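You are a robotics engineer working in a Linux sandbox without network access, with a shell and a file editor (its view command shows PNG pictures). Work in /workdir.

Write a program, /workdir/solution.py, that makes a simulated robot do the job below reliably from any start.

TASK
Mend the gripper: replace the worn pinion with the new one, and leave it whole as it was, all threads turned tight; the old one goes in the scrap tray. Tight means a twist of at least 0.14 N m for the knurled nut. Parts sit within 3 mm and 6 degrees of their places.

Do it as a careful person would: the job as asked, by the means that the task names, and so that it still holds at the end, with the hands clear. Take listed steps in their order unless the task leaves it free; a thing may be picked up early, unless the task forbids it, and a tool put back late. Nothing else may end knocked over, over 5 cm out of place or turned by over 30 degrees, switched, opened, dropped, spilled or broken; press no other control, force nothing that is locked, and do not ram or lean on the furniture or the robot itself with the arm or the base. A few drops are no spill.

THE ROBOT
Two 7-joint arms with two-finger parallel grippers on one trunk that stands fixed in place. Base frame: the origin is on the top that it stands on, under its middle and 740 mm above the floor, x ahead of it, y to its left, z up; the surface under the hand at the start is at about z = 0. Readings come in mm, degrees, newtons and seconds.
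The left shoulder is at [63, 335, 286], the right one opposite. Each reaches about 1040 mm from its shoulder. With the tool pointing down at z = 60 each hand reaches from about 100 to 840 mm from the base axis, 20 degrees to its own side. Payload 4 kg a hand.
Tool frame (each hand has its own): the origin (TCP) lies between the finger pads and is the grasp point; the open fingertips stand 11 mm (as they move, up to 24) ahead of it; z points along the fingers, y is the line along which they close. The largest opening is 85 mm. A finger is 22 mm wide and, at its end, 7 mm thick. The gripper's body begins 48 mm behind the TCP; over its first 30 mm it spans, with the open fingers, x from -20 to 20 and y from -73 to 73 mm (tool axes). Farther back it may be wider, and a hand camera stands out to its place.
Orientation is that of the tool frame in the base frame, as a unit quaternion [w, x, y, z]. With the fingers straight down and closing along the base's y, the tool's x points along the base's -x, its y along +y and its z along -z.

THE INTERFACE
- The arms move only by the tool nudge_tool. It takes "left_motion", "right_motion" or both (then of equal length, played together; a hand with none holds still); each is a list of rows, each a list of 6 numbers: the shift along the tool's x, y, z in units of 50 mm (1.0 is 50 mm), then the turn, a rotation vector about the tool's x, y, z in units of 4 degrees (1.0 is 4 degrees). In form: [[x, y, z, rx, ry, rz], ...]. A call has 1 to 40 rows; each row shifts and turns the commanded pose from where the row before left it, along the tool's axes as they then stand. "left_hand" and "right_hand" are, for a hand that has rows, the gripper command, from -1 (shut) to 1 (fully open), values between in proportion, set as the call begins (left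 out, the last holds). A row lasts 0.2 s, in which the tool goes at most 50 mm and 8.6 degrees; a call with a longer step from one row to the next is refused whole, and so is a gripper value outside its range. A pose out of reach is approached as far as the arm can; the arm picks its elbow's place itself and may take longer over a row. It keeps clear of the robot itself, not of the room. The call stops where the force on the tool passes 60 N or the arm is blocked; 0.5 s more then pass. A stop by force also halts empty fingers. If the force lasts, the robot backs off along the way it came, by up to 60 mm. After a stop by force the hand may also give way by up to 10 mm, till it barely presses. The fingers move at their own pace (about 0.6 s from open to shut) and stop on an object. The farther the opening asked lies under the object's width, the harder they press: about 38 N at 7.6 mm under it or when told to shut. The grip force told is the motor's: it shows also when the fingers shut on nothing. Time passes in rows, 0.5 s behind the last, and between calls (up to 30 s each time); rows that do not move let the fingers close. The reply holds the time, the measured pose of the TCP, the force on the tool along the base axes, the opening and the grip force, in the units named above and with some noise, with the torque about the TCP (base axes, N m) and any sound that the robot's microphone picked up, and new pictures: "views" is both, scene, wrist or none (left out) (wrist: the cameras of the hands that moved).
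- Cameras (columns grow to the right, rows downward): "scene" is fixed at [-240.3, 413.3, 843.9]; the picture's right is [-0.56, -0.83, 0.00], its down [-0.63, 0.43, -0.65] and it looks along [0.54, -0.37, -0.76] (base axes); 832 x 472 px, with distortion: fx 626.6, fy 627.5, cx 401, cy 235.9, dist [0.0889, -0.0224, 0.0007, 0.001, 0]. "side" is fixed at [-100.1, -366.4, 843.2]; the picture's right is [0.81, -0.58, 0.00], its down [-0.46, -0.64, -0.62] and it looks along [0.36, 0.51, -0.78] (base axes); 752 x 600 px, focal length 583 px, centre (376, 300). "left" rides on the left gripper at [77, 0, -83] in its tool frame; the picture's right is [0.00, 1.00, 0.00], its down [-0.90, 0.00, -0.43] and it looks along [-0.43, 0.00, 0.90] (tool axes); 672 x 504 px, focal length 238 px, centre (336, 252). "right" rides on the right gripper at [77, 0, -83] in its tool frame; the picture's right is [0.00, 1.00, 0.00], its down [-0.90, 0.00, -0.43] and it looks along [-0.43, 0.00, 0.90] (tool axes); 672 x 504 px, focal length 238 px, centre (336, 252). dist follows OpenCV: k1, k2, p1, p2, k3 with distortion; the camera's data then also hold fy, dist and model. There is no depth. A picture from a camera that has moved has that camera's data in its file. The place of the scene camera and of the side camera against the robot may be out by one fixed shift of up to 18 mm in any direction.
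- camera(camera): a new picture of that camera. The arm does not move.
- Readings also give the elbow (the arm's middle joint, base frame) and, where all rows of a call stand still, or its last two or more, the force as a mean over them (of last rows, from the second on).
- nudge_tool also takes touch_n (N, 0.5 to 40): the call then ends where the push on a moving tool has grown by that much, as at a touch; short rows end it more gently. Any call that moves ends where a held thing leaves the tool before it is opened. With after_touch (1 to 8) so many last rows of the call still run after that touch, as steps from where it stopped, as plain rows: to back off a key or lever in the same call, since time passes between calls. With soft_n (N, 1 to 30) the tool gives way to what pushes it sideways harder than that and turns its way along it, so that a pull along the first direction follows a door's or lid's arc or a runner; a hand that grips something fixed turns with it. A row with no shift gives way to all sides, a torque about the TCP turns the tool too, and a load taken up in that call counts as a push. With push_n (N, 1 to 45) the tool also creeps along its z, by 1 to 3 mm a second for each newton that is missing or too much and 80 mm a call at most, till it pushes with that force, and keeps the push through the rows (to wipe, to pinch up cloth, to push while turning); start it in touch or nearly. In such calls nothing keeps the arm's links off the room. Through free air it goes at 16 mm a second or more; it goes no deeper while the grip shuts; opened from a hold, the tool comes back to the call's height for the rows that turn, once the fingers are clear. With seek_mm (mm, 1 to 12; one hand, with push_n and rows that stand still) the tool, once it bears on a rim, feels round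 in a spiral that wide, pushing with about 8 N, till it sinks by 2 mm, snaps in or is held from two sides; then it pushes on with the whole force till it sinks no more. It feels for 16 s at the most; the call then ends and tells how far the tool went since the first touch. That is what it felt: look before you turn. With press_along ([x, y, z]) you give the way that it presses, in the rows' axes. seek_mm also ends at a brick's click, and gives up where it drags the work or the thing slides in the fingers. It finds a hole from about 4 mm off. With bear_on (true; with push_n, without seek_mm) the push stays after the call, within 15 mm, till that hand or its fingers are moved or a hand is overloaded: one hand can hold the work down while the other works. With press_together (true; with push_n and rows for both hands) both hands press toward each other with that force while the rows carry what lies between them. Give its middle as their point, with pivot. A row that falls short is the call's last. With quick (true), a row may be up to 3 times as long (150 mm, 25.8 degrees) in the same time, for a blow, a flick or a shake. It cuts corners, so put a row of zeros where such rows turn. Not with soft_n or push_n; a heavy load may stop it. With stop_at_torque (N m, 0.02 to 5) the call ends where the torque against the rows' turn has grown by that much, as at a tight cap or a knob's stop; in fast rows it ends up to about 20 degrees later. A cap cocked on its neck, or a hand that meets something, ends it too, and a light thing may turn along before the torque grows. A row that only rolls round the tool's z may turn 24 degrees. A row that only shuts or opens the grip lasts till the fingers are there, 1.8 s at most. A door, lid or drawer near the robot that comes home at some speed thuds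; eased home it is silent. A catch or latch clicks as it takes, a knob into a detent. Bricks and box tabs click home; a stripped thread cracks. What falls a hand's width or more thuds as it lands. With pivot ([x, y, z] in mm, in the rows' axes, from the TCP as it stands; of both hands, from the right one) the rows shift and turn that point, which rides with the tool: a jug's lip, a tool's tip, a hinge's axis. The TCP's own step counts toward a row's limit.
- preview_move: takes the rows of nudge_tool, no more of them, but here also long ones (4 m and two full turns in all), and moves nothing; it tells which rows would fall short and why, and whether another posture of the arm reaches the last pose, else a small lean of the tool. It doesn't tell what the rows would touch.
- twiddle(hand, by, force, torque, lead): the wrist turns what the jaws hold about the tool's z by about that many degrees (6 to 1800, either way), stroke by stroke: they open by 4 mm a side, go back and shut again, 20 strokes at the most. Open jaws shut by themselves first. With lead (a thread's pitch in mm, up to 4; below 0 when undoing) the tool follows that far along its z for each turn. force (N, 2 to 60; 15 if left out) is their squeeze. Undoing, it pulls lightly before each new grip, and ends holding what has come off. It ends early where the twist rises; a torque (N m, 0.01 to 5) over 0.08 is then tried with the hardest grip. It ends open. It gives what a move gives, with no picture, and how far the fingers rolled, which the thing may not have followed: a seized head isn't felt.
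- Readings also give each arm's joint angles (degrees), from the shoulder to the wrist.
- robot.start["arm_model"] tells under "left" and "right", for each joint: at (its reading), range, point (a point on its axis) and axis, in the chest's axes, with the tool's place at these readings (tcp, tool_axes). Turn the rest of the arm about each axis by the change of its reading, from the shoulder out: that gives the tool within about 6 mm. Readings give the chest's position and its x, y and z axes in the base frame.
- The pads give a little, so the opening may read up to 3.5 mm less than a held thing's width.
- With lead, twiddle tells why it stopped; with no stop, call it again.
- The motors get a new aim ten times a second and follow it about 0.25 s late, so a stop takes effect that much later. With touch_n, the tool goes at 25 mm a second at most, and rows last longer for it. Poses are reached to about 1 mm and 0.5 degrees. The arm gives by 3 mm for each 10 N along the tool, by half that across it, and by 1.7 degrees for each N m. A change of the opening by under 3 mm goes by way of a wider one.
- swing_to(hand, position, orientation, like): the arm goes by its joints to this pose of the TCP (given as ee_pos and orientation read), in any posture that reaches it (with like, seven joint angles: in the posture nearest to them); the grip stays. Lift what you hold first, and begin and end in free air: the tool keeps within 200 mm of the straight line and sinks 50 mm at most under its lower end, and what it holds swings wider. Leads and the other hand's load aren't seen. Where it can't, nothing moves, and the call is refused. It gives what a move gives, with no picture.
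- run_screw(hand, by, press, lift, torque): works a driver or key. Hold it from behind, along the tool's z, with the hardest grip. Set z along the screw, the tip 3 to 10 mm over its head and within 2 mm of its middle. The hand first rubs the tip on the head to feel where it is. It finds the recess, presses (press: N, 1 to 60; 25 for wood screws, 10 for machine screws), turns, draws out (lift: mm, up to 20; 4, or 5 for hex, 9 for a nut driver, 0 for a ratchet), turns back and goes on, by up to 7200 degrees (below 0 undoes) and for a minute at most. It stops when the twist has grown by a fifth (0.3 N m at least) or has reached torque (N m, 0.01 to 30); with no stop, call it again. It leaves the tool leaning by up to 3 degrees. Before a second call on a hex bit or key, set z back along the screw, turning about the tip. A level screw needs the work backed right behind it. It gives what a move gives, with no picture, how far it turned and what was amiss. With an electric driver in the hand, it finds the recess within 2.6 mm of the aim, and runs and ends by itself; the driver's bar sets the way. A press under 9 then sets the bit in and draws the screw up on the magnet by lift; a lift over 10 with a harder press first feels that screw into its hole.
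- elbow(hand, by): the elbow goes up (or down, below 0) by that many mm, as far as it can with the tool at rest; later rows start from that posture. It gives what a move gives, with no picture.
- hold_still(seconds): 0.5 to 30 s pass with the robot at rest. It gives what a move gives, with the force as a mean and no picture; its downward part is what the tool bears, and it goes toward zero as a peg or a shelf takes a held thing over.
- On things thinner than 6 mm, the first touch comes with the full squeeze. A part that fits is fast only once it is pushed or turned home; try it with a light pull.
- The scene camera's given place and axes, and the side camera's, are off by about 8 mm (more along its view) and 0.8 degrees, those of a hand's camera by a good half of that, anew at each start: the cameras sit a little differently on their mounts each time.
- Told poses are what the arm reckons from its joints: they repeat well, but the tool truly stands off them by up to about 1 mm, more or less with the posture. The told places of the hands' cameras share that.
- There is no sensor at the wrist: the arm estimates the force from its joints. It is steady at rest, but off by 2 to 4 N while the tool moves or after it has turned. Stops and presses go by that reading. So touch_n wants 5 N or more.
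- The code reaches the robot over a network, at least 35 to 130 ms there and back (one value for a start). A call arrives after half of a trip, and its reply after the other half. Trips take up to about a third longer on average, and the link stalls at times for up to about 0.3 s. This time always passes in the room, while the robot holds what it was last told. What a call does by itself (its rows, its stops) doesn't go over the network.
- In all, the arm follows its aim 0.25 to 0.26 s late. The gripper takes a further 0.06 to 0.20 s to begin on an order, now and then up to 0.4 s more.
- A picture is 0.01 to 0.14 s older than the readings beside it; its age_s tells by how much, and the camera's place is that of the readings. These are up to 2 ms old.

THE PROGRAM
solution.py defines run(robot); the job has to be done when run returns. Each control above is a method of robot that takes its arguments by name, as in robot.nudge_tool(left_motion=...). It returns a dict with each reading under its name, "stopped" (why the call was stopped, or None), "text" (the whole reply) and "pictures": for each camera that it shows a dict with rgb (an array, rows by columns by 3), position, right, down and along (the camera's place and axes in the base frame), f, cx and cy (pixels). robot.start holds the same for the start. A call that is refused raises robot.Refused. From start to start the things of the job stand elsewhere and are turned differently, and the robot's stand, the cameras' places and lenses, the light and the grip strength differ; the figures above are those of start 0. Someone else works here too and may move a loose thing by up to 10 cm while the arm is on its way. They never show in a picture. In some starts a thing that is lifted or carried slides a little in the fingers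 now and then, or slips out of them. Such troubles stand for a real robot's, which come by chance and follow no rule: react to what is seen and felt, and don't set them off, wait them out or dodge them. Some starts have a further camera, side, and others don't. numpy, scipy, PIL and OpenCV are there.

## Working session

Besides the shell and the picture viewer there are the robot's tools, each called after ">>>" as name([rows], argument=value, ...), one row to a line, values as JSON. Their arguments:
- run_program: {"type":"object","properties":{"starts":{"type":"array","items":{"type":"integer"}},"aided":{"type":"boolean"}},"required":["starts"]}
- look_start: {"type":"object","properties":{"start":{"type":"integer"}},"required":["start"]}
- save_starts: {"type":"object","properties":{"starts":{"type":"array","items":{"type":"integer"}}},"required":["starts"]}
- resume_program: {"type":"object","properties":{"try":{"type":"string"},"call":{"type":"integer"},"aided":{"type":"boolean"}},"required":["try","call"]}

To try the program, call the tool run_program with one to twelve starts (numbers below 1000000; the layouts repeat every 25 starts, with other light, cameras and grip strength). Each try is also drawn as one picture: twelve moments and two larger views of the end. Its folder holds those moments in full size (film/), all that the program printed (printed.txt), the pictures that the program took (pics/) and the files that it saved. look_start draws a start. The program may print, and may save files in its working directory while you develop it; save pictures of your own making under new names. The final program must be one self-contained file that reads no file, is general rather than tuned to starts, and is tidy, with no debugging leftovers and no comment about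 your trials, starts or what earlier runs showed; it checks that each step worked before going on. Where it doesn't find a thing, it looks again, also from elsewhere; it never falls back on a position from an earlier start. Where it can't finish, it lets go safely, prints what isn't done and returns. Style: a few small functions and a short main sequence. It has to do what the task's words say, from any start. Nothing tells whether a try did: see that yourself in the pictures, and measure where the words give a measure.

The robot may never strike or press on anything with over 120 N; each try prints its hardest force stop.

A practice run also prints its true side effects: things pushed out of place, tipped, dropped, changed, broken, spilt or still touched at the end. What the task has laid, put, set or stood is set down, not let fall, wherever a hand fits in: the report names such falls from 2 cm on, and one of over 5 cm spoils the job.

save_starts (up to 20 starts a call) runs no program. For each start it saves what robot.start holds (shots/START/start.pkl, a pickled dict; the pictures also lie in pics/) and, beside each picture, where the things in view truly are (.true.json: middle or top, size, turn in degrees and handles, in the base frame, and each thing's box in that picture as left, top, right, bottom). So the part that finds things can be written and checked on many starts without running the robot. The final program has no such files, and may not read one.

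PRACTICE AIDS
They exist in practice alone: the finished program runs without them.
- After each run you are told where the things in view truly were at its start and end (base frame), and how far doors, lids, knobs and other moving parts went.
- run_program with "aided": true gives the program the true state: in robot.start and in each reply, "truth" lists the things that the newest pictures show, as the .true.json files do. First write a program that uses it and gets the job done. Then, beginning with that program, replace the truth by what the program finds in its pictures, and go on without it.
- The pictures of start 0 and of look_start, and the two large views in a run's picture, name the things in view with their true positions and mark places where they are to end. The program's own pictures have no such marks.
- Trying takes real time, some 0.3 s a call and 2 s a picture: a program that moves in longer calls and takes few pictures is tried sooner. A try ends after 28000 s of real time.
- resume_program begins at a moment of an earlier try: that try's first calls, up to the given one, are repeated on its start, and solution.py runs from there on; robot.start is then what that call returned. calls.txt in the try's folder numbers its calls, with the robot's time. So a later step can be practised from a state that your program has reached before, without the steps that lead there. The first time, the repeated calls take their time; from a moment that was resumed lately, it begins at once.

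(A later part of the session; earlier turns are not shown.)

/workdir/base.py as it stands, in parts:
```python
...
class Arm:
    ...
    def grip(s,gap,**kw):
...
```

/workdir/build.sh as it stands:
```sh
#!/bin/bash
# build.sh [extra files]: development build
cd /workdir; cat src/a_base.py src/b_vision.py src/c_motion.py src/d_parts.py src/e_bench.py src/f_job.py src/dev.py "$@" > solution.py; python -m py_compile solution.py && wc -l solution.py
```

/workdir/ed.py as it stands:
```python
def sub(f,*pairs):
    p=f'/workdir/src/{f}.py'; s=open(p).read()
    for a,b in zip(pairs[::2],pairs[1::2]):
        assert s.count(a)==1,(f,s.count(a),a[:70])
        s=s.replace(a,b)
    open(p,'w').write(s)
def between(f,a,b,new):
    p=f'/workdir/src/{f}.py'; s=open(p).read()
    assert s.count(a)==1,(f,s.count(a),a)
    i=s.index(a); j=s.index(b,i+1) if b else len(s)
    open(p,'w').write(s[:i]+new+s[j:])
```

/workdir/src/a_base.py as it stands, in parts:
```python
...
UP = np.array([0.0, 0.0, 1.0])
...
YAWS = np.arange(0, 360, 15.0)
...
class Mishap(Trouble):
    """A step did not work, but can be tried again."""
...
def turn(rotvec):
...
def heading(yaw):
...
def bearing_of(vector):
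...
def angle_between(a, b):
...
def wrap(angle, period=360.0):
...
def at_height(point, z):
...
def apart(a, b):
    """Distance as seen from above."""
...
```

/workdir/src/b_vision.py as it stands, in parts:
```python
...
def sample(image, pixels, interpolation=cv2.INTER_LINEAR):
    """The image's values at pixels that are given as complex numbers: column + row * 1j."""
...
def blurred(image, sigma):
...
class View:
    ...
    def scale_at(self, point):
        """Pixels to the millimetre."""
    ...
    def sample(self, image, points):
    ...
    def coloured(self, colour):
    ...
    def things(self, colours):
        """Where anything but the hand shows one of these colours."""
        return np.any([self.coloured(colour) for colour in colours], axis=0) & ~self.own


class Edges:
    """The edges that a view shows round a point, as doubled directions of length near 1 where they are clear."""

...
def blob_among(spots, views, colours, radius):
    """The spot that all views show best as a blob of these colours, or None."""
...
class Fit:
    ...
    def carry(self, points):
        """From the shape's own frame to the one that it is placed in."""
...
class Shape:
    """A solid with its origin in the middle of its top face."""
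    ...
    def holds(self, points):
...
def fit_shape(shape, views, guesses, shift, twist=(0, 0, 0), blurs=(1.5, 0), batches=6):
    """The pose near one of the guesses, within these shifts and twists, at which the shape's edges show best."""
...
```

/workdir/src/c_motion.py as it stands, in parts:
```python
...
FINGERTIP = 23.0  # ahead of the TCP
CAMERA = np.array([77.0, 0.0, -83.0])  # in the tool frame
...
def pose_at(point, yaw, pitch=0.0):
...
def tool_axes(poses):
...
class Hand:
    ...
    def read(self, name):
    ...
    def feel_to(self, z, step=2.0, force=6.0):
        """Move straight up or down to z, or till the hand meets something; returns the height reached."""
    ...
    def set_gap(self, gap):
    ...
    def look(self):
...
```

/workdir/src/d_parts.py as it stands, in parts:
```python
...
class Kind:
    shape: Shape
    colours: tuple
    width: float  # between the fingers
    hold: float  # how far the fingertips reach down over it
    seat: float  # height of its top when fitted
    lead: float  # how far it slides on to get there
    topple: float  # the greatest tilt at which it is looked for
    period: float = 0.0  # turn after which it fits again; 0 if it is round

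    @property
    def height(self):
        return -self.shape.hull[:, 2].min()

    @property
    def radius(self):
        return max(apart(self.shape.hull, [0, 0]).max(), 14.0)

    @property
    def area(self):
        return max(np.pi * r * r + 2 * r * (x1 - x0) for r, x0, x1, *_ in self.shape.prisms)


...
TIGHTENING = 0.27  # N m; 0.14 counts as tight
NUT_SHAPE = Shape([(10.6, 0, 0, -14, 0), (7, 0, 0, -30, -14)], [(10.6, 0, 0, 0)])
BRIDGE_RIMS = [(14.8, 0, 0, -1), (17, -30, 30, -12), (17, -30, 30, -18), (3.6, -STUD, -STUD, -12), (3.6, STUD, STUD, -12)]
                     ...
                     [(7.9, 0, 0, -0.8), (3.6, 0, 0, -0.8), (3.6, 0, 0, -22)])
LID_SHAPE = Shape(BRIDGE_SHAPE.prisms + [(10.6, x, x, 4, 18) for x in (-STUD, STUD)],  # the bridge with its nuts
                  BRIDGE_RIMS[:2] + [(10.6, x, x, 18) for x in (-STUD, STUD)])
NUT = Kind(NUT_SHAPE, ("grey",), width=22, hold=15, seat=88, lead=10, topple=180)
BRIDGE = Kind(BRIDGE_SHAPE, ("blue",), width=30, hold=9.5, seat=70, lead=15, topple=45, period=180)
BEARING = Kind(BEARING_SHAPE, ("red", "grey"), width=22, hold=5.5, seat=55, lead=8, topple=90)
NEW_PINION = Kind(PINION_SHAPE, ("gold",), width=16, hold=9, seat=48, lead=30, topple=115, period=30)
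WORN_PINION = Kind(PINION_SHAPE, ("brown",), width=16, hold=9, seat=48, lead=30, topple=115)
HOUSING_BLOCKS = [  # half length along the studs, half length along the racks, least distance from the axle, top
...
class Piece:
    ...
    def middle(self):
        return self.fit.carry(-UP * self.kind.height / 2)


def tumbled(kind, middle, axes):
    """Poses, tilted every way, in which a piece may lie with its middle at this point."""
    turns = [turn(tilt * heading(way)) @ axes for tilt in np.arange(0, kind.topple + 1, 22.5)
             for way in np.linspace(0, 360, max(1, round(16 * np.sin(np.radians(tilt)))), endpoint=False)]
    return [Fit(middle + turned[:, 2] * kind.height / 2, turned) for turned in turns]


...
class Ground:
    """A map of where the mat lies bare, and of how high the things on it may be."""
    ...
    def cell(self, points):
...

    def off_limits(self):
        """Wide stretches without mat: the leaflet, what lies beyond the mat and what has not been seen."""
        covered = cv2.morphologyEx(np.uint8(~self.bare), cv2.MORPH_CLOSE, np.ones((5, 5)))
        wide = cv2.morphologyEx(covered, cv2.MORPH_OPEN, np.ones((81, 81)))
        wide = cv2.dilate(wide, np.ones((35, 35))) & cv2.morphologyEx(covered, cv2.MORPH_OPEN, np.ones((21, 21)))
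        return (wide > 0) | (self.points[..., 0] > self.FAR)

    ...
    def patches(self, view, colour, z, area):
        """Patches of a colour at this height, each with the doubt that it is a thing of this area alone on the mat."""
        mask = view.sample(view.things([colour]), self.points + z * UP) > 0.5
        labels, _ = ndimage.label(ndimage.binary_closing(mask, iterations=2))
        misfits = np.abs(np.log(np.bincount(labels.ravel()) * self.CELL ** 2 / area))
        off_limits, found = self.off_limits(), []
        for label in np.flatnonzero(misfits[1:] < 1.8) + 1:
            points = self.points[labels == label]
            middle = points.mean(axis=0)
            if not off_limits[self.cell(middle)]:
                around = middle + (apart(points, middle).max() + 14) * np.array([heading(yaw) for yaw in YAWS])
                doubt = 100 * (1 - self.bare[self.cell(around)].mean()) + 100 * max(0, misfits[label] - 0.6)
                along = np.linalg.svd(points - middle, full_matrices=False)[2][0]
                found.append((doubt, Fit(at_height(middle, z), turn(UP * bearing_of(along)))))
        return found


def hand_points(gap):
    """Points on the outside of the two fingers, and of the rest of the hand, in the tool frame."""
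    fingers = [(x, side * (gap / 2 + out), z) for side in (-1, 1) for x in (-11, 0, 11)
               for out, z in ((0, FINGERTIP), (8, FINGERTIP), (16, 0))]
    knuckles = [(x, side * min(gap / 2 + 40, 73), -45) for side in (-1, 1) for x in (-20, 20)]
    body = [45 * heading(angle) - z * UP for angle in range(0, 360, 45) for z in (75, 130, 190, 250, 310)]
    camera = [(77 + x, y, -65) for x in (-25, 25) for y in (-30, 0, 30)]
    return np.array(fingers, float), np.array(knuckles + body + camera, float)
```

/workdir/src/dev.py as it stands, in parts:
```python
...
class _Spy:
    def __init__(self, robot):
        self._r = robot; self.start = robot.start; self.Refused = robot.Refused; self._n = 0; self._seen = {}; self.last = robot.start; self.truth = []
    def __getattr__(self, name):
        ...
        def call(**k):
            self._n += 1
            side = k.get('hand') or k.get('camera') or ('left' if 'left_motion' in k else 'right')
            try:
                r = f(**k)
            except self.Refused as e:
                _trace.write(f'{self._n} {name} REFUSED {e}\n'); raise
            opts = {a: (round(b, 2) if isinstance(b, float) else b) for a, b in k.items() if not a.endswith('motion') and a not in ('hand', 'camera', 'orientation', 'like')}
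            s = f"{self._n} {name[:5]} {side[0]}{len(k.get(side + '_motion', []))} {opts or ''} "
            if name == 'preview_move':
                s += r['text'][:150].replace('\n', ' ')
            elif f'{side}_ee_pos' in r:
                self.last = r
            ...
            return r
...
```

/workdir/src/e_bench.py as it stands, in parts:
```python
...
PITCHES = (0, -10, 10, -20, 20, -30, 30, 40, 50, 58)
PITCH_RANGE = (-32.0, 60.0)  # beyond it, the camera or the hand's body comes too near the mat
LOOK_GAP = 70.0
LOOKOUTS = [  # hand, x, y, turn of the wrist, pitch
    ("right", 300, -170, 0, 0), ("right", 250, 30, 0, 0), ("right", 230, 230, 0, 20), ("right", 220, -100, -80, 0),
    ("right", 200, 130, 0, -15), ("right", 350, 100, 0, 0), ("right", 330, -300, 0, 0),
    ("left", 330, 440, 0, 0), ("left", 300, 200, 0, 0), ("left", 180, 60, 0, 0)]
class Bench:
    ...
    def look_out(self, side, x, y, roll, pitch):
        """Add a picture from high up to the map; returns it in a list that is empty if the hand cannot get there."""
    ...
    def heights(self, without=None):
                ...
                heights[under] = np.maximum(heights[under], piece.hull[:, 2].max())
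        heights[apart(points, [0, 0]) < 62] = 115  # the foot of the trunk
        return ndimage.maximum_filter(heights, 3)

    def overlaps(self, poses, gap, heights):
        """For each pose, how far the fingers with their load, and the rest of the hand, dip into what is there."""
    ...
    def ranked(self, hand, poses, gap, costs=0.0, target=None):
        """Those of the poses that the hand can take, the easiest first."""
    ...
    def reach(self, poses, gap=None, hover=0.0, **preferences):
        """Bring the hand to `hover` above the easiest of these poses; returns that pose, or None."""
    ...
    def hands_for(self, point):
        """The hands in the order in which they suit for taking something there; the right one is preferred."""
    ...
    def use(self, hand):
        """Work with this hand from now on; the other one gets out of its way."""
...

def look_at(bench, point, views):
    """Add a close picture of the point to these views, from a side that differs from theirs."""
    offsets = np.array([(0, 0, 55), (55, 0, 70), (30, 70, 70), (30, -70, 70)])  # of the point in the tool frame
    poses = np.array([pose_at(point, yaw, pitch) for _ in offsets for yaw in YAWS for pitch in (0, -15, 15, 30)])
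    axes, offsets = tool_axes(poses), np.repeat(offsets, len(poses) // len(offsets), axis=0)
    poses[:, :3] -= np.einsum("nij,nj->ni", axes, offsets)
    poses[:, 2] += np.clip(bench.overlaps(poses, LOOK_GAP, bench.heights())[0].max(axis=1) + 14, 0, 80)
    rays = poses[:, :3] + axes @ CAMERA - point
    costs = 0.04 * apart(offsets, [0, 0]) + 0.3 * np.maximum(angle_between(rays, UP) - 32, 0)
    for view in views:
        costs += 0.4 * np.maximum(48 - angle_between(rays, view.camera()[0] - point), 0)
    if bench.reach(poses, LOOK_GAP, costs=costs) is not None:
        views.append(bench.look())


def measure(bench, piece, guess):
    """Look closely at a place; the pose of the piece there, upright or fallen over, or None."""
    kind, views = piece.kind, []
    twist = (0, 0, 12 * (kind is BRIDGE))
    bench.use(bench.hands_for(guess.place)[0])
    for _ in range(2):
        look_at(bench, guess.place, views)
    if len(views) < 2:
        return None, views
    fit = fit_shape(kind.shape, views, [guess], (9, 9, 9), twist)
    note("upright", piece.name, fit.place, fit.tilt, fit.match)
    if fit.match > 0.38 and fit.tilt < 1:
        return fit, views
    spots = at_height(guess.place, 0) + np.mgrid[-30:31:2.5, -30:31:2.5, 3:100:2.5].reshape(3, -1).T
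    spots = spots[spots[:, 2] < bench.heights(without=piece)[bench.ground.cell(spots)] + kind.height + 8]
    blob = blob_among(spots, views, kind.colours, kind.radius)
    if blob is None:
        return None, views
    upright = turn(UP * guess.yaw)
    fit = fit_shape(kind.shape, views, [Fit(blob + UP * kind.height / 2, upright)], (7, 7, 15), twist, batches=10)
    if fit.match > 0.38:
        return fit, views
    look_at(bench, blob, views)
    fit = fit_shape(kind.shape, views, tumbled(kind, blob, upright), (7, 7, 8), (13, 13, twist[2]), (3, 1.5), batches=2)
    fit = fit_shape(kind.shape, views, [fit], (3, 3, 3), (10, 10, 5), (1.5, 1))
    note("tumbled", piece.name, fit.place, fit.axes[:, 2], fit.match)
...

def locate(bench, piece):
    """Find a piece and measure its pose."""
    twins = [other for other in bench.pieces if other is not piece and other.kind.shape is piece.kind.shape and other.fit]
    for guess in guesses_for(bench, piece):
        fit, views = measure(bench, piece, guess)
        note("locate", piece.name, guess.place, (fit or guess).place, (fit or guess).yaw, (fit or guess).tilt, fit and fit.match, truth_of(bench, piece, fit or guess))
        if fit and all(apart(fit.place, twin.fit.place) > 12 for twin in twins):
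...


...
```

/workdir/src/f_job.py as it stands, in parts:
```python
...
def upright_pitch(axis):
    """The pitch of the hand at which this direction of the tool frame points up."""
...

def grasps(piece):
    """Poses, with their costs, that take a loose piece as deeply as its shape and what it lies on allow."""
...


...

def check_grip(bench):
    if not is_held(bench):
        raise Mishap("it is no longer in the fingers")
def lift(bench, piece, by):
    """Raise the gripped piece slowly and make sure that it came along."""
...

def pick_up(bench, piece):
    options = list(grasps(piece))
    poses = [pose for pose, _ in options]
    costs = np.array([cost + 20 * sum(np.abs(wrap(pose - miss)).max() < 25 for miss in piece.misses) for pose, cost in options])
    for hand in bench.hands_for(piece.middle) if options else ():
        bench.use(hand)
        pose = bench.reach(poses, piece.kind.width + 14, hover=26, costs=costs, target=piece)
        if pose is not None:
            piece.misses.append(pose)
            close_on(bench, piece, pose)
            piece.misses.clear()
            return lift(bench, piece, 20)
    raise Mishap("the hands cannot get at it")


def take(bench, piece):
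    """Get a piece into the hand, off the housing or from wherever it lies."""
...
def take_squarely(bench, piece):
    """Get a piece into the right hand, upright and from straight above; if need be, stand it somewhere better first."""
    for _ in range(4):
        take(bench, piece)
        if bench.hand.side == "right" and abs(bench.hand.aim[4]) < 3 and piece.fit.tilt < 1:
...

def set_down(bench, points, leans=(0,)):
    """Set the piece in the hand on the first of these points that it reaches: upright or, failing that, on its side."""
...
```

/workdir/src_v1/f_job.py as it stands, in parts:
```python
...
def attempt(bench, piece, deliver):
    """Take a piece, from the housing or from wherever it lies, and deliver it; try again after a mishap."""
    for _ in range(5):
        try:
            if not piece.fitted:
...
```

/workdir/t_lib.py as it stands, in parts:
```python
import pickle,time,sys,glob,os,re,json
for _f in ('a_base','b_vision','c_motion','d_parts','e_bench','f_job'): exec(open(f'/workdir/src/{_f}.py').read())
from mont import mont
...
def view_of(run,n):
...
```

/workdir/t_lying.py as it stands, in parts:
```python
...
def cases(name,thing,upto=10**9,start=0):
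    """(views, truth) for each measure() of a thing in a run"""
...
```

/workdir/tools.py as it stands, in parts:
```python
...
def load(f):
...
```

```bash
cd /workdir && python - <<'EOF'
from ed import *
sub('b_vision','''        return np.any([self.coloured(colour) for colour in colours], axis=0) & ~self.own
''','''        return np.any([self.coloured(colour) for colour in colours], axis=0) & ~self.own

    def shows(self, colours, point):
        return self.sample(blurred(self.things(colours), 12 * self.scale_at(point)), point).item() > 0.04
''')
sub('d_parts','''    width: float  # between the fingers
''','','''    topple: float  # the greatest tilt at which it is looked for
''','''    rests: tuple  # the tilts at which it can lie on a flat surface
''','''    @property
    def height(self):
''','''    @property
    def width(self):
        return 2 * self.shape.prisms[0][0]

    @property
    def height(self):
''','Shape([(10.6, 0, 0, -14, 0), (7, 0, 0, -30, -14)]','Shape([(10.9, 0, 0, -12, 0), (6.9, 0, 0, -30, -12)]',
'(10.6, x, x, 4, 18)','(10.6, x, x, 6, 18)',
'width=22, hold=15, seat=88, lead=10, topple=180','hold=15, seat=88, lead=10, rests=(0, 78, 90, 180)',
'width=30, hold=9.5, seat=70, lead=15, topple=45','hold=9.5, seat=70, lead=15, rests=(0,)',
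'width=22, hold=5.5, seat=55, lead=8, topple=90','hold=5.5, seat=55, lead=8, rests=(0, 90)',
'width=16, hold=9, seat=48, lead=30, topple=115, period=30','hold=9, seat=48, lead=30, rests=(0, 90, 116, 180), period=30',
'width=16, hold=9, seat=48, lead=30, topple=115)','hold=9, seat=48, lead=30, rests=NEW_PINION.rests)',
'''        return self.fit.carry(-UP * self.kind.height / 2)
''','''        return self.fit.carry(-UP * self.kind.height / 2)

    @property
    def handle(self):
        """Width, lower end and upper end of the part to be gripped: the uppermost one."""
        radius, _, _, low, high = self.kind.shape.prisms[-1 if self.fit.tilt > 150 else 0]
        return 2 * radius, low, high
''','''def tumbled(kind, middle, axes):
    """Poses, tilted every way, in which a piece may lie with its middle at this point."""
    turns = [turn(tilt * heading(way)) @ axes for tilt in np.arange(0, kind.topple + 1, 22.5)
''','''def tumbled(kind, middle, axes, tilts):
    """Poses, tilted every way, in which a piece may lie with its middle at this point."""
    turns = [turn(tilt * heading(way)) @ axes for tilt in tilts
''')
between('d_parts','    knuckles = [',None,'''    knuckles = [(x, y * min(gap / 2 + 20 + 0.45 * back, 73), -back) for back in (20, 35, 50, 62)
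                for x in np.array([-1, 1]) * min(0.5 * back + 2, 22) for y in (-1, -0.65, -0.3, 0.3, 0.65, 1)]
    body = [45 * heading(angle) - back * UP for angle in range(0, 360, 30) for back in (75, 92, 110, 130, 160, 200, 250, 310)]
    camera = [(x, y, -65) for x in (55, 78, 102) for y in (-30, -10, 10, 30)]
    return np.array(fingers, float), np.array(knuckles + body + camera, float)
''')
sub('e_bench','''        heights[apart(points, [0, 0]) < 62] = 115  # the foot of the trunk
''','''        trunk = (apart(points, [0, 0]) < 54) | ((points[..., 0] < 78) & (abs(points[..., 1]) < 36))  # its foot and bracket
        heights[trunk] = TRUNK_FOOT
''','''LOOK_GAP = 70.0
''','''LOOK_GAP = 70.0
TRUNK_FOOT = 110.0
''')
between('e_bench','def look_at(','def locate(','''def look_at(bench, point, views):
    """Add a close picture of the point to these views, from a side that differs from theirs."""
    offsets = np.array([(0, 0, 55), (55, 0, 70), (30, 70, 70), (30, -70, 70)])  # of the point in the tool frame
    poses = np.array([pose_at(point, yaw, pitch) for _ in offsets for yaw in YAWS for pitch in (0, -15, 15, 30)])
    axes, offsets, heights = tool_axes(poses), np.repeat(offsets, len(poses) // len(offsets), axis=0), bench.heights()
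    poses[:, :3] -= np.einsum("nij,nj->ni", axes, offsets)
    poses[:, 2] += np.clip(bench.overlaps(poses, LOOK_GAP, heights)[0].max(axis=1) + 14, 0, 80)
    rays = poses[:, :3] + axes @ CAMERA - point
    sight = point + np.linspace(0.2, 1, 17)[:, None, None] * rays
    hidden = (ndimage.maximum_filter(heights, 7)[bench.ground.cell(sight)] > np.maximum(sight[..., 2], Ground.CLUTTER)).any(axis=0)
    costs = 25 * hidden + 0.04 * apart(offsets, [0, 0]) + 0.3 * np.maximum(angle_between(rays, UP) - 32, 0)
    for view in views:
        costs += 0.4 * np.maximum(48 - angle_between(rays, view.camera()[0] - point), 0)
    if bench.reach(poses, LOOK_GAP, costs=costs) is not None:
        views.append(bench.look())


def fit_fallen(kind, views, middle, axes):
    """The pose of a piece that lies flat in one of its ways, or else leans on something."""
    for tilts, lean in ((kind.rests, 0), (np.arange(0, max(45, *kind.rests) + 1, 22.5), 13)):
        fit = fit_shape(kind.shape, views, tumbled(kind, middle, axes, tilts), (7, 7, 8), (lean, lean, 13), (3, 1.5), batches=2)
        fit = fit_shape(kind.shape, views, [fit], (2, 2, 2), (0.6 * lean, 0.6 * lean, 5), (1.5, 1), batches=2)
        note("fallen", fit.place, fit.axes[:, 2], fit.match)
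        if fit.match > 0.34:
            return fit if fit.tilt > 7 else Fit(fit.place, turn(UP * fit.yaw), fit.match)
    return None


def measure(bench, piece, guess, views):
    """Look closely at a place, adding the pictures to these views; returns the pose of the piece there, or None."""
    kind, upright = piece.kind, turn(UP * guess.yaw)
    twist = (0, 0, 12 * (kind is BRIDGE))
    bench.use(bench.hands_for(guess.place)[0])
    for _ in range(2):
        look_at(bench, guess.place, views)
    if len(views) < 2:
        return None
    fit = fit_shape(kind.shape, views, [guess], (9, 9, 9), twist)
    note("upright", piece.name, fit.place, fit.tilt, fit.match)
    if fit.match > 0.38 and fit.tilt < 1:
        return fit
    for _ in range(2):
        if sum(view.shows(kind.colours, guess.place) for view in views) == 1:  # something hides it from one side
            look_at(bench, guess.place, views)
    views[:] = [view for view in views if view.shows(kind.colours, guess.place)]
    spots = at_height(guess.place, 0) + np.mgrid[-30:31:2.5, -30:31:2.5, 3:100:2.5].reshape(3, -1).T
    spots = spots[spots[:, 2] < bench.heights(without=piece)[bench.ground.cell(spots)] + kind.height + 8]
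    blob = blob_among(spots, views, kind.colours, kind.radius) if len(views) >= 2 else None
    if blob is None:
        return None
    fit = fit_shape(kind.shape, views, [Fit(blob + UP * kind.height / 2, upright)], (7, 7, 15), twist, batches=10)
    if fit.match > 0.38:
        return fit
    look_at(bench, blob, views)
    return fit_fallen(kind, views, blob, upright)


def guesses_for(bench, piece):
    """Places where the piece may be: where it last was, then where its colour shows from ever more lookouts."""
    kind, last, found = piece.kind, piece.fit, []
    near = (last or bench.housing).place
    lookouts = sorted(LOOKOUTS, key=lambda lookout: apart(lookout[1:3], near) + 400 * (lookout[0] == "left"))
    others = [other.middle for other in bench.pieces if other is not piece and other.fit is not None]
    tried = [near] if last else []
    if last:
        yield last
    for patience, lookout in zip(itertools.count(125, 5), [None, *lookouts, "again"]):
        if lookout == "again":
            patience, tried = 250, []
        for view in bench.views if lookout in (None, "again") else bench.look_out(*lookout):
            found += [(doubt + (min(apart(patch.place, near), 200) * 0.4 if last else 0), patch) for colour in kind.colours
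                      for doubt, patch in bench.ground.patches(view, colour, 0.7 * kind.height, kind.area)]
        heights = bench.heights(without=piece)
        for doubt, patch in sorted(found, key=lambda pair: pair[0]):
            new = all(apart(patch.place, place) > 18 for place in tried + others)
            if doubt < patience and new and heights[bench.ground.cell(patch.place)] < TRUNK_FOOT:
                note("guess", piece.name, patch.place, doubt)
                tried.append(patch.place)
                yield Fit(at_height(patch.place, kind.height), patch.axes)


''')
sub('e_bench','''    for guess in guesses_for(bench, piece):
        fit, views = measure(bench, piece, guess)
''','''    for guess in itertools.islice(guesses_for(bench, piece), 16):
        views = []
        fit = measure(bench, piece, guess, views)
''')
between('f_job','def grasps(','def check_grip(','''def beyond_range(pitch):
    return abs(pitch - np.clip(pitch, *PITCH_RANGE))


def deepest_grip(piece, axes):
    """Where the fingertips of a hand so turned cover most of the piece's handle, and how much they lack (0 to 3)."""
    fit, (width, low, high) = piece.fit, piece.handle
    core = fit.carry(np.outer(np.linspace(low, high, 7), UP))
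    fingers = [(x, side * (width / 2 + 1.5), z) for x in range(-11, 12, 2) for side in (-1, 1) for z in (0, -5, -10, -15)]
    tips = core.mean(axis=0) + np.mgrid[-12:13:2, 0:1, -5:10].reshape(3, -1).T @ axes.T
    points = tips[:, None] + fingers @ axes.T
    blocked = points[..., 2] < piece.hull[:, 2].min() + 1.4
    for margin in (-2, 2):
        blocked |= piece.kind.shape.holds((points - fit.place) @ fit.axes + margin * UP)
    x, _, z = ((core - tips[:, None]) @ axes).T
    lacks = 3 - np.clip(np.minimum(11 - abs(x), -z), 0, 3).mean(axis=0) * ~blocked.any(axis=1)
    best = np.argmin(lacks + 0.02 * abs(x.mean(axis=0)) - 0.001 * z.mean(axis=0))
    return tips[best], lacks[best]


def grasps(piece):
    """Poses that take a loose piece, with costs that favour a deep grip from which it can be stood up."""
    kind, fit, axis = piece.kind, piece.fit, piece.fit.axes[:, 2]
    yaws = YAWS
    if 10 < fit.tilt < 170:
        yaws = bearing_of(axis) + np.array([0, 180])
    elif kind.period:
        yaws = [fit.yaw + slant + step for slant in (-55, 55) for step in np.arange(0, 360, kind.period)]
    for yaw, pitch in itertools.product(yaws, PITCHES):
        axes = tool_axes(pose_at(fit.place, yaw, pitch))
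        (tip, lack), level = deepest_grip(piece, axes), upright_pitch(axis @ axes)
        pose = pose_at(tip - FINGERTIP * axes[:, 2], yaw, pitch)
        misses = sum(np.abs(wrap(pose - miss)).max() < 25 for miss in piece.misses)
        if lack < 2.5:
            yield pose, 5 * lack + 0.3 * abs(level) + beyond_range(level) + 30 * (beyond_range(level) > STEADY) + 25 * misses


def close_on(bench, piece, pose):
    """Go down round the piece and grip it."""
    hand, width = bench.hand, piece.handle[0]
    if hand.feel_to(pose[2], step=4, force=8) > pose[2] + 2.5:
        raise Mishap("the fingers met something on their way down")
    if not -3.5 < hand.set_gap(width - 9) - width < 1.7:
        raise Mishap("the fingers did not close on it")
    axes = tool_axes(pose)
    bench.grip = Fit((piece.fit.place - hand.read("ee_pos")) @ axes * [1, 0, 1], axes.T @ piece.fit.axes)


def is_held(bench):
    hand = bench.hand
    return bench.load and hand.read("finger_force") > 5 and -3.5 < hand.read("finger_gap") - bench.load.handle[0] < 2.2


''')
between('f_job','def pick_up(','def take(','''def pick_up(bench, piece):
    options = list(grasps(piece))
    for hand in bench.hands_for(piece.middle) if options else ():
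        bench.use(hand)
        poses, costs = zip(*options)
        pose = bench.reach(poses, piece.handle[0] + 14, hover=26, costs=np.array(costs), target=piece)
        if pose is not None:
            piece.misses.append(pose)
            close_on(bench, piece, pose)
            piece.misses.clear()
            return lift(bench, piece, 20)
    raise Mishap("the hands cannot get at it")


''')
between('f_job','def set_down(','    check_grip(bench)\n    reached','''def placings(bench, point, leans):
    """Poses that set the piece in the hand on the point: upright, or else on its side and handy for the next grasp."""
    yaws, pitch = YAWS, upright_pitch(bench.grip.axes[:, 2])
    if beyond_range(pitch) > STEADY:
        next_grasps = [pose_at(point + 28 * UP, yaw, np.clip(pitch, *PITCH_RANGE)) for yaw in YAWS]
        yaws = [pose[3] for pose in bench.ranked(bench.hand, next_grasps, 36)[:6]] or YAWS
        pitch -= np.copysign(90, pitch)
    poses = np.array([pose_at(point, yaw, np.clip(pitch, *PITCH_RANGE) + lean) for yaw in yaws for lean in leans])
    hull, fingers = (points @ tool_axes(poses).mT for points in
                     (bench.grip.carry(bench.load.kind.shape.hull), hand_points(bench.load.handle[0])[0]))
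    poses[:, :3] -= np.c_[hull[..., :2].mean(axis=1), np.hstack([hull, fingers])[..., 2].min(axis=1)]
    return poses


def set_down(bench, points, leans=(0,)):
    """Set the piece in the hand on the first of these points that it reaches."""
    hand, piece = bench.hand, bench.load
    for point in points:
        pose = bench.reach(placings(bench, point, leans), hover=18)
        if pose is not None:
            break
    else:
        raise Mishap("there is no place to set it down")
''')
sub('f_job','''    for _ in range(4):
        take(bench, piece)''','''    for _ in range(5):
        take(bench, piece)''')
sub('e_bench','''LOOK_GAP = 70.0
''','''STEADY = 11.0  # the tilt from which a piece still settles upright
LOOK_GAP = 70.0
''')
sub('dev','''            self._n += 1
''','''            self._n += 1
            if _time.time() - self._t0 > 2100 and not self._late:
                self._late = True; raise KeyError('WATCHDOG')
''','''self._n = 0;''','''self._n = 0; self._t0 = _time.time(); self._late = False;''')
EOF
./build.sh; cat > t_fallen.py <<'EOF'
from t_lying import *
import t_lib
def note(*a):
    if a[0]=='fallen': print('   ',np.round(a[1],1),'tilt %.0f'%angle_between(a[2],UP),'%.2f'%a[3],end='')
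t_lib.note=note
name,thing,lo,hi=sys.argv[1],sys.argv[2],int(sys.argv[3]),int(sys.argv[4])
kind={'nut':NUT,'new pinion':NEW_PINION,'bearing':BEARING}[thing]
for run,ns,g,c,yaw,tilt in cases(name,thing,hi,lo):
    if len(ns)<3: continue
    views=[view_of(run,n) for n in ns]
    spots = at_height(g, 0) + np.mgrid[-30:31:2.5, -30:31:2.5, 3:70:2.5].reshape(3, -1).T
    blob=blob_among(spots,views[:2],kind.colours,kind.radius)
    print(ns,'TRUE' if apart(g,c)<40 else 'false',c,tilt,[int(v.shows(kind.colours,g)) for v in views],end='')
    t0=time.time()
    if blob is not None:
        f=fit_fallen(kind,views,blob,np.eye(3))
        if f: print(' -> err',np.round(f.carry(-UP*kind.height/2)-c,1),end='')
    print(' %.0fs'%(time.time()-t0),flush=True)
EOF
(python t_fallen.py 018_start6 nut 280 480 > v/o1.txt; python t_fallen.py 017_start9 nut 350 380 >> v/o1.txt; python t_fallen.py 017_start0 "new pinion" 200 270 >> v/o1.txt;  python t_fallen.py 018_start16 "new pinion" 50 270 >> v/o1.txt; python t_fallen.py 017_start6 bearing 260 290 >> v/o1.txt ) & python t_fallen.py 018_start1 nut 300 480 > v/o2.txt; wait; cat v/o1.txt v/o2.txt
```

```text
1346 solution.py
[297, 300, 303] TRUE [337.  71.  15.] 180.0 [1, 1, 1]    [335.8  71.1  -0.1] tilt 180 0.43 -> err [-1.2  0.1 -0.1] 13s
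[335, 339, 342] TRUE [286. 239.  11.] 90.0 [1, 1, 1]    [285.4 254.3  10. ] tilt 90 0.41 -> err [-0.7  0.3 -1. ] 12s
[345, 348, 351] TRUE [286. 239.  11.] 90.0 [1, 1, 1]    [285.  254.1   9.9] tilt 90 0.39 -> err [-1.   0.1 -1.1] 11s
[354, 357, 360] TRUE [286. 239.  11.] 90.0 [1, 1, 1]    [285.3 254.3   9.9] tilt 90 0.40 -> err [-0.8  0.3 -1.1] 11s
[376, 379, 382] TRUE [316. 102.  11.] 90.0 [1, 1, 1]    [322.9 115.    9.7] tilt 90 0.39 -> err [-0.5 -0.  -1.3] 10s
[385, 388, 391] TRUE [316. 102.  11.] 90.0 [1, 1, 1]    [322.7 115.2  10.1] tilt 90 0.39 -> err [-0.7  0.2 -0.9] 10s
[407, 410, 413] TRUE [318. 103.  11.] 90.0 [1, 1, 1]    [320.5 118.2  10. ] tilt 90 0.37 -> err [-1.1  0.6 -1. ] 10s
[416, 419, 422] TRUE [318. 103.  11.] 90.0 [1, 1, 1]    [320.3 118.1  10. ] tilt 90 0.36 -> err [-1.3  0.6 -1. ] 12s
[425, 428, 431] false [318. 103.  11.] 90.0 [1, 1, 1]    [221.6 125.3  15. ] tilt 0 0.21    [245.7 131.7   8.4] tilt 101 0.22 33s
[435, 438, 441] false [318. 103.  11.] 90.0 [1, 1, 1]    [300.1   3.7  13.1] tilt 78 0.25    [280.4   0.4  25.6] tilt 53 0.16 26s
[447, 450, 453] false [167. 171.  15.] 0.0 [1, 1, 1]    [237.7 256.1   5.7] tilt 90 0.21    [236.3 263.1  20.5] tilt 45 0.15 27s
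[456, 459, 462] false [318. 103.  11.] 90.0 [1, 1, 0]    [320.6 118.1   9.4] tilt 90 0.34 -> err [-1.   0.6 -1.6] 8s
[468, 471, 474] false [318. 103.  11.] 90.0 [1, 1, 1]    [218.5   5.9  67.8] tilt 78 0.15    [226.2  -8.7  94.4] tilt 44 0.12 28s
[347, 350, 353] false [348.  49.  10.] 78.0 [0, 0, 0] 0s
[356, 359, 362] TRUE [348.  49.  10.] 78.0 [1, 1, 1]    [360.8  42.8  12.6] tilt 78 0.40 -> err [-0.6 -0.1 -0.6] 10s
[371, 374, 377] TRUE [348.  49.  10.] 78.0 [1, 1, 1]    [367.1  66.5  58.5] tilt 0 0.13    [377.8  62.4  58.9] tilt 44 0.13 32s
[197, 200, 206] TRUE [31. 81. 11.] 0.0 [0, 1, 1]    [31.1 81.5 21.5] tilt 0 0.33    [31.3 81.3 21.7] tilt 9 0.33 41s
[222, 225, 228] TRUE [120. 180.  11.] 0.0 [1, 1, 1]    [120.1 180.1  21.6] tilt 0 0.66 -> err [ 0.1  0.1 -0.4] 14s
[228, 241, 244] false [128. 181.  12.] 116.0 [0, 0, 0] 0s
[247, 250, 253] TRUE [128. 181.  12.] 116.0 [1, 1, 1]    [132.9 172.7   5.7] tilt 116 0.42 -> err [ 0.2  0.4 -1.4] 14s
[65, 68, 71] TRUE [320. 277.  12.] 116.0 [1, 1, 1]    [311.6 281.8   6.6] tilt 116 0.31    [325.4 277.6  -8. ] tilt 166 0.25 51s
[87, 90, 93] TRUE [212. 198.  14.] 90.0 [1, 1, 1]    [215.6 208.6  13. ] tilt 90 0.33    [215.6 208.6  13.4] tilt 88 0.33 42s
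[245, 248, 251] TRUE [212. 198.  14.] 90.0 [1, 1, 1]    [215.3 208.7  13.1] tilt 90 0.35 -> err [ 0.4  0.1 -0.9] 10s
[273, 276, 289] TRUE [224.  49.  52.] 0.0 [1, 1, 1]    [223.9  49.8  54.8] tilt 0 0.49 -> err [-0.1  0.8 -0.7] 6s
[321, 324, 327] TRUE [256.  40.  10.] 78.0 [1, 1, 1]    [261.   53.9  15.1] tilt 78 0.31    [260.9  53.8  14.2] tilt 81 0.32 39s
[330, 333, 336] false [125.  73.  73.] 0.0 [1, 1, 1]    [123.1   2.3  17.7] tilt 0 0.24    [127.5   1.3  24.4] tilt 46 0.22 33s
[342, 345, 348] TRUE [256.  40.  10.] 78.0 [1, 1, 1]    [261.4  53.7  15.5] tilt 78 0.27    [261.6  53.3  16.9] tilt 74 0.26 36s
[351, 354, 357] false [256.  40.  10.] 78.0 [1, 1, 1]    [ 165.  -142.9   -2. ] tilt 78 0.19    [ 167.4 -167.4   17.9] tilt 47 0.19 28s
[363, 366, 369] TRUE [125.  73.  73.] 0.0 [1, 1, 1]    [110.1  62.9  10.8] tilt 78 0.11    [125.   83.6  28.6] tilt 28 0.20 25s
[372, 375, 379] false [256.  40.  10.] 78.0 [1, 1, 1]    [ 167.9 -148.8    4.8] tilt 0 0.22    [ 167.2 -174.2    0.7] tilt 124 0.26 28s
[382, 385, 388] false [125.  73.  73.] 0.0 [0, 0, 0]    [239.8 558.5  65.2] tilt 0 0.08    [223.9 577.9  46. ] tilt 64 0.16 28s
[392, 395, 398] false [125.  73.  73.] 0.0 [1, 1, 1]    [117.7   2.9  26.2] tilt 0 0.18    [107.2  -3.7   7.6] tilt 128 0.24 30s
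[407, 410, 413] false [256.  40.  10.] 78.0 [1, 1, 1]    [203.5  -7.4  15.6] tilt 78 0.18    [188.3   1.   31.3] tilt 38 0.17 42s
[428, 441, 454] false [125.  73.  73.] 0.0 [1, 1, 1]    [50.3 32.1 81.6] tilt 0 0.15    [49.1 19.7 73.1] tilt 71 0.14 47s
```

```bash
cd /workdir && python - <<'EOF'
from ed import *
sub('d_parts','''    def off_limits(self):
''','''    def bare_round(self, point, radius):
        """The share of a circle round the point that runs over bare mat."""
        return self.bare[self.cell(point + radius * np.array([heading(yaw) for yaw in YAWS]))].mean()

    def off_limits(self):
''','''                around = middle + (apart(points, middle).max() + 14) * np.array([heading(yaw) for yaw in YAWS])
                doubt = 100 * (1 - self.bare[self.cell(around)].mean()) + 100 * max(0, misfits[label] - 0.6)
''','''                doubt = 100 * (1 - self.bare_round(middle, apart(points, middle).max() + 14) + max(0, misfits[label] - 0.6))
''')
sub('e_bench','def fit_fallen(kind, views, middle, axes):','def fit_fallen(kind, views, middle, axes, least_match):',
'if fit.match > 0.34:','if fit.match > least_match:',
'    return fit_fallen(kind, views, blob, upright)','    return fit_fallen(kind, views, blob, upright, 0.32 - 0.09 * bench.ground.bare_round(blob, kind.radius + 14) ** 2)')
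EOF
sed -i 's/fit_fallen(kind,views,blob,np.eye(3))/fit_fallen(kind,views,blob,np.eye(3),0.3)/' t_fallen.py
cat > t_grasp.py <<'EOF'
from t_lib import *
for name,kind in dict(nut=NUT,pinion=NEW_PINION,bearing=BEARING,bridge=BRIDGE).items():
    for tilt in kind.rests:
        f=Fit(np.zeros(3),turn([0,tilt,0])); f.place[2]=-f.carry(kind.shape.hull)[:,2].min()
        p=Piece(name,kind,fit=f); t0=time.time()
        g=list(grasps(p)); y0=g[0][0][3]
        print(name,tilt,len(g),'%.1fs'%(time.time()-t0))
        for pose,c in [x for x in g if (x[0][3]==y0 or 10<tilt<170)]:
            A=tool_axes(pose); tip=pose[:3]+23*A[:,2]; l=(tip-f.place)@f.axes
            print(f'  y{pose[3]:.0f}p{pose[4]:.0f}:c{c:.0f} d{-l[2]:.1f} z{tip[2]:.1f} k{deepest_grip(p,A)[1]:.1f}',end='')
        print()
EOF
python t_grasp.py
```

```text
nut 0 240 1.0s
  y0p0:c0 d15.0 z15.0 k0.0  y0p-10:c3 d14.9 z15.1 k0.0  y0p10:c3 d14.9 z15.1 k0.0  y0p-20:c6 d14.5 z15.5 k0.0  y0p20:c6 d14.5 z15.5 k0.0  y0p-30:c9 d13.8 z16.2 k0.0  y0p30:c9 d13.8 z16.2 k0.0  y0p40:c12 d12.1 z17.9 k0.0  y0p50:c15 d10.5 z19.5 k0.0  y0p58:c17 d9.7 z20.3 k0.0
nut 78 20 0.1s
  y0p0:c99 d7.0 z6.9 k0.0  y0p-10:c112 d6.1 z8.0 k0.0  y0p10:c86 d8.2 z6.0 k0.0  y0p-20:c125 d5.4 z8.1 k0.0  y0p20:c73 d9.7 z5.3 k0.0  y0p-30:c138 d4.5 z7.6 k0.0  y0p30:c61 d14.3 z7.0 k0.1  y0p40:c18 d14.0 z9.1 k0.1  y0p50:c9 d14.9 z9.8 k0.0  y0p58:c6 d16.5 z12.2 k0.0  y180p0:c71 d7.0 z6.9 k0.0  y180p-10:c28 d8.2 z6.0 k0.0  y180p10:c84 d6.1 z8.0 k0.0  y180p-20:c17 d9.7 z5.3 k0.0  y180p20:c97 d5.4 z8.1 k0.0  y180p-30:c15 d14.3 z7.0 k0.1  y180p30:c110 d4.5 z7.6 k0.0  y180p40:c123 d1.4 z8.6 k0.0  y180p50:c137 d-1.5 z10.5 k0.1  y180p58:c147 d-2.5 z11.1 k0.0
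nut 90 20 0.1s
  y0p0:c115 d6.0 z7.9 k0.0  y0p-10:c128 d5.1 z6.0 k0.0  y0p10:c102 d6.9 z6.0 k0.0  y0p-20:c141 d3.9 z5.3 k0.0  y0p20:c89 d8.1 z5.3 k0.0  y0p-30:c155 d1.8 z7.6 k0.1  y0p30:c77 d10.2 z7.6 k0.1  y0p40:c64 d12.9 z8.9 k0.2  y0p50:c21 d13.2 z10.1 k0.2  y0p58:c11 d16.8 z11.2 k0.2  y180p0:c87 d6.0 z7.9 k0.0  y180p-10:c74 d6.9 z6.0 k0.0  y180p10:c100 d5.1 z6.0 k0.0  y180p-20:c31 d8.1 z5.3 k0.0  y180p20:c113 d3.9 z5.3 k0.0  y180p-30:c19 d10.2 z7.6 k0.1  y180p30:c127 d1.8 z7.6 k0.1  y180p40:c140 d-0.9 z8.9 k0.2  y180p50:c153 d-1.2 z10.1 k0.2  y180p58:c163 d-4.8 z11.2 k0.2
nut 180 240 1.0s
  y0p0:c236 d14.0 z14.0 k0.7  y0p-10:c195 d16.1 z16.1 k0.8  y0p10:c223 d16.1 z16.1 k0.8  y0p-20:c183 d17.7 z17.7 k1.0  y0p20:c211 d17.7 z17.7 k1.0  y0p-30:c170 d19.7 z19.7 k0.9  y0p30:c198 d19.7 z19.7 k0.9  y0p40:c184 d21.0 z21.0 k0.8  y0p50:c171 d22.4 z22.4 k0.8  y0p58:c161 d23.4 z23.4 k0.9
pinion 0 240 1.1s
  y-55p0:c6 d9.4 z12.6 k1.1  y-55p-10:c9 d8.0 z14.0 k1.1  y-55p10:c9 d8.0 z14.0 k1.1  y-55p-20:c13 d6.2 z15.8 k1.4  y-55p20:c13 d6.2 z15.8 k1.4  y-55p-30:c16 d4.1 z17.9 k1.4  y-55p30:c16 d4.1 z17.9 k1.4  y-55p40:c19 d2.8 z19.2 k1.3  y-55p50:c22 d1.6 z20.4 k1.3  y-55p58:c24 d0.7 z21.3 k1.3
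pinion 90 17 0.1s
  y0p0:c121 d-1.6 z10.5 k1.1  y0p-10:c136 d-4.1 z11.3 k1.6  y0p10:c108 d-1.0 z9.2 k1.1  y0p-20:c149 d-5.4 z10.3 k1.6  y0p20:c96 d-0.4 z8.9 k1.3  y0p-30:c165 d-7.0 z14.3 k2.2  y0p30:c82 d0.5 z7.8 k1.3  y0p40:c75 d1.2 z10.4 k2.4  y0p58:c22 d4.7 z14.6 k2.4  y180p0:c93 d-1.6 z10.5 k1.1  y180p-10:c80 d-1.0 z9.2 k1.1  y180p10:c108 d-4.1 z11.3 k1.6  y180p-20:c38 d-0.4 z8.9 k1.3  y180p20:c121 d-5.4 z10.3 k1.6  y180p-30:c24 d0.5 z7.8 k1.3  y180p30:c137 d-7.0 z14.3 k2.2  y180p40:c150 d-8.6 z14.3 k2.2
pinion 116 8 0.1s
  y0p0:c159 d-7.0 z3.7 k2.1  y0p-10:c173 d-8.0 z3.9 k2.2  y0p10:c144 d-4.3 z4.0 k1.7  y0p-20:c186 d-8.4 z5.3 k2.3  y180p0:c131 d-7.0 z3.7 k2.1  y180p-10:c116 d-4.3 z4.0 k1.7  y180p10:c145 d-8.0 z3.9 k2.2  y180p20:c158 d-8.4 z5.3 k2.3
pinion 180 240 1.3s
  y125p0:c204 d9.0 z8.2 k0.0  y125p-10:c191 d9.1 z8.3 k0.0  y125p10:c219 d9.1 z8.3 k0.0  y125p-20:c178 d9.5 z8.7 k0.0  y125p20:c206 d9.5 z8.7 k0.0  y125p-30:c165 d10.1 z9.3 k0.0  y125p30:c193 d10.1 z9.3 k0.0  y125p40:c180 d11.6 z10.8 k0.0  y125p50:c167 d12.5 z11.7 k0.0  y125p58:c157 d13.8 z13.0 k0.0
bearing 0 240 1.1s
  y0p0:c7 d5.5 z1.5 k1.3  y0p-10:c11 d3.4 z3.6 k1.7  y0p10:c11 d3.4 z3.6 k1.7  y0p-20:c15 d1.7 z5.3 k1.7  y0p20:c15 d1.7 z5.3 k1.7  y0p-30:c19 d-0.6 z7.6 k1.9  y0p30:c19 d-0.6 z7.6 k1.9  y0p40:c21 d-2.2 z9.2 k1.8  y0p50:c24 d-2.9 z9.9 k1.7  y0p58:c26 d-3.9 z10.9 k1.7
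bearing 90 20 0.1s
  y0p0:c115 d3.5 z8.0 k0.0  y0p-10:c128 d2.8 z7.1 k0.0  y0p10:c102 d4.2 z7.1 k0.0  y0p-20:c141 d1.8 z6.3 k0.0  y0p20:c89 d5.2 z6.3 k0.0  y0p-30:c154 d-0.7 z7.7 k0.0  y0p30:c76 d7.7 z7.7 k0.0  y0p40:c63 d10.4 z9.0 k0.0  y0p50:c20 d10.7 z10.2 k0.0  y0p58:c10 d10.7 z11.2 k0.0  y180p0:c87 d3.5 z8.0 k0.0  y180p-10:c74 d4.2 z7.1 k0.0  y180p10:c100 d2.8 z7.1 k0.0  y180p-20:c31 d5.2 z6.3 k0.0  y180p20:c113 d1.8 z6.3 k0.0  y180p-30:c18 d7.7 z7.7 k0.0  y180p30:c126 d-0.7 z7.7 k0.0  y180p40:c139 d-3.4 z9.0 k0.0  y180p50:c152 d-3.7 z10.2 k0.0  y180p58:c162 d-3.7 z11.2 k0.0
bridge 0 40 0.1s
  y-55p0:c6 d9.5 z8.5 k1.1  y-55p-10:c9 d8.1 z9.9 k1.1  y-55p10:c9 d8.1 z9.9 k1.1  y-55p-20:c13 d6.3 z11.7 k1.4  y-55p20:c13 d6.3 z11.7 k1.4  y-55p-30:c16 d4.2 z13.8 k1.4  y-55p30:c16 d4.2 z13.8 k1.4  y-55p40:c19 d2.9 z15.1 k1.3  y-55p50:c22 d1.7 z16.3 k1.3  y-55p58:c26 d-0.9 z18.9 k1.6
```

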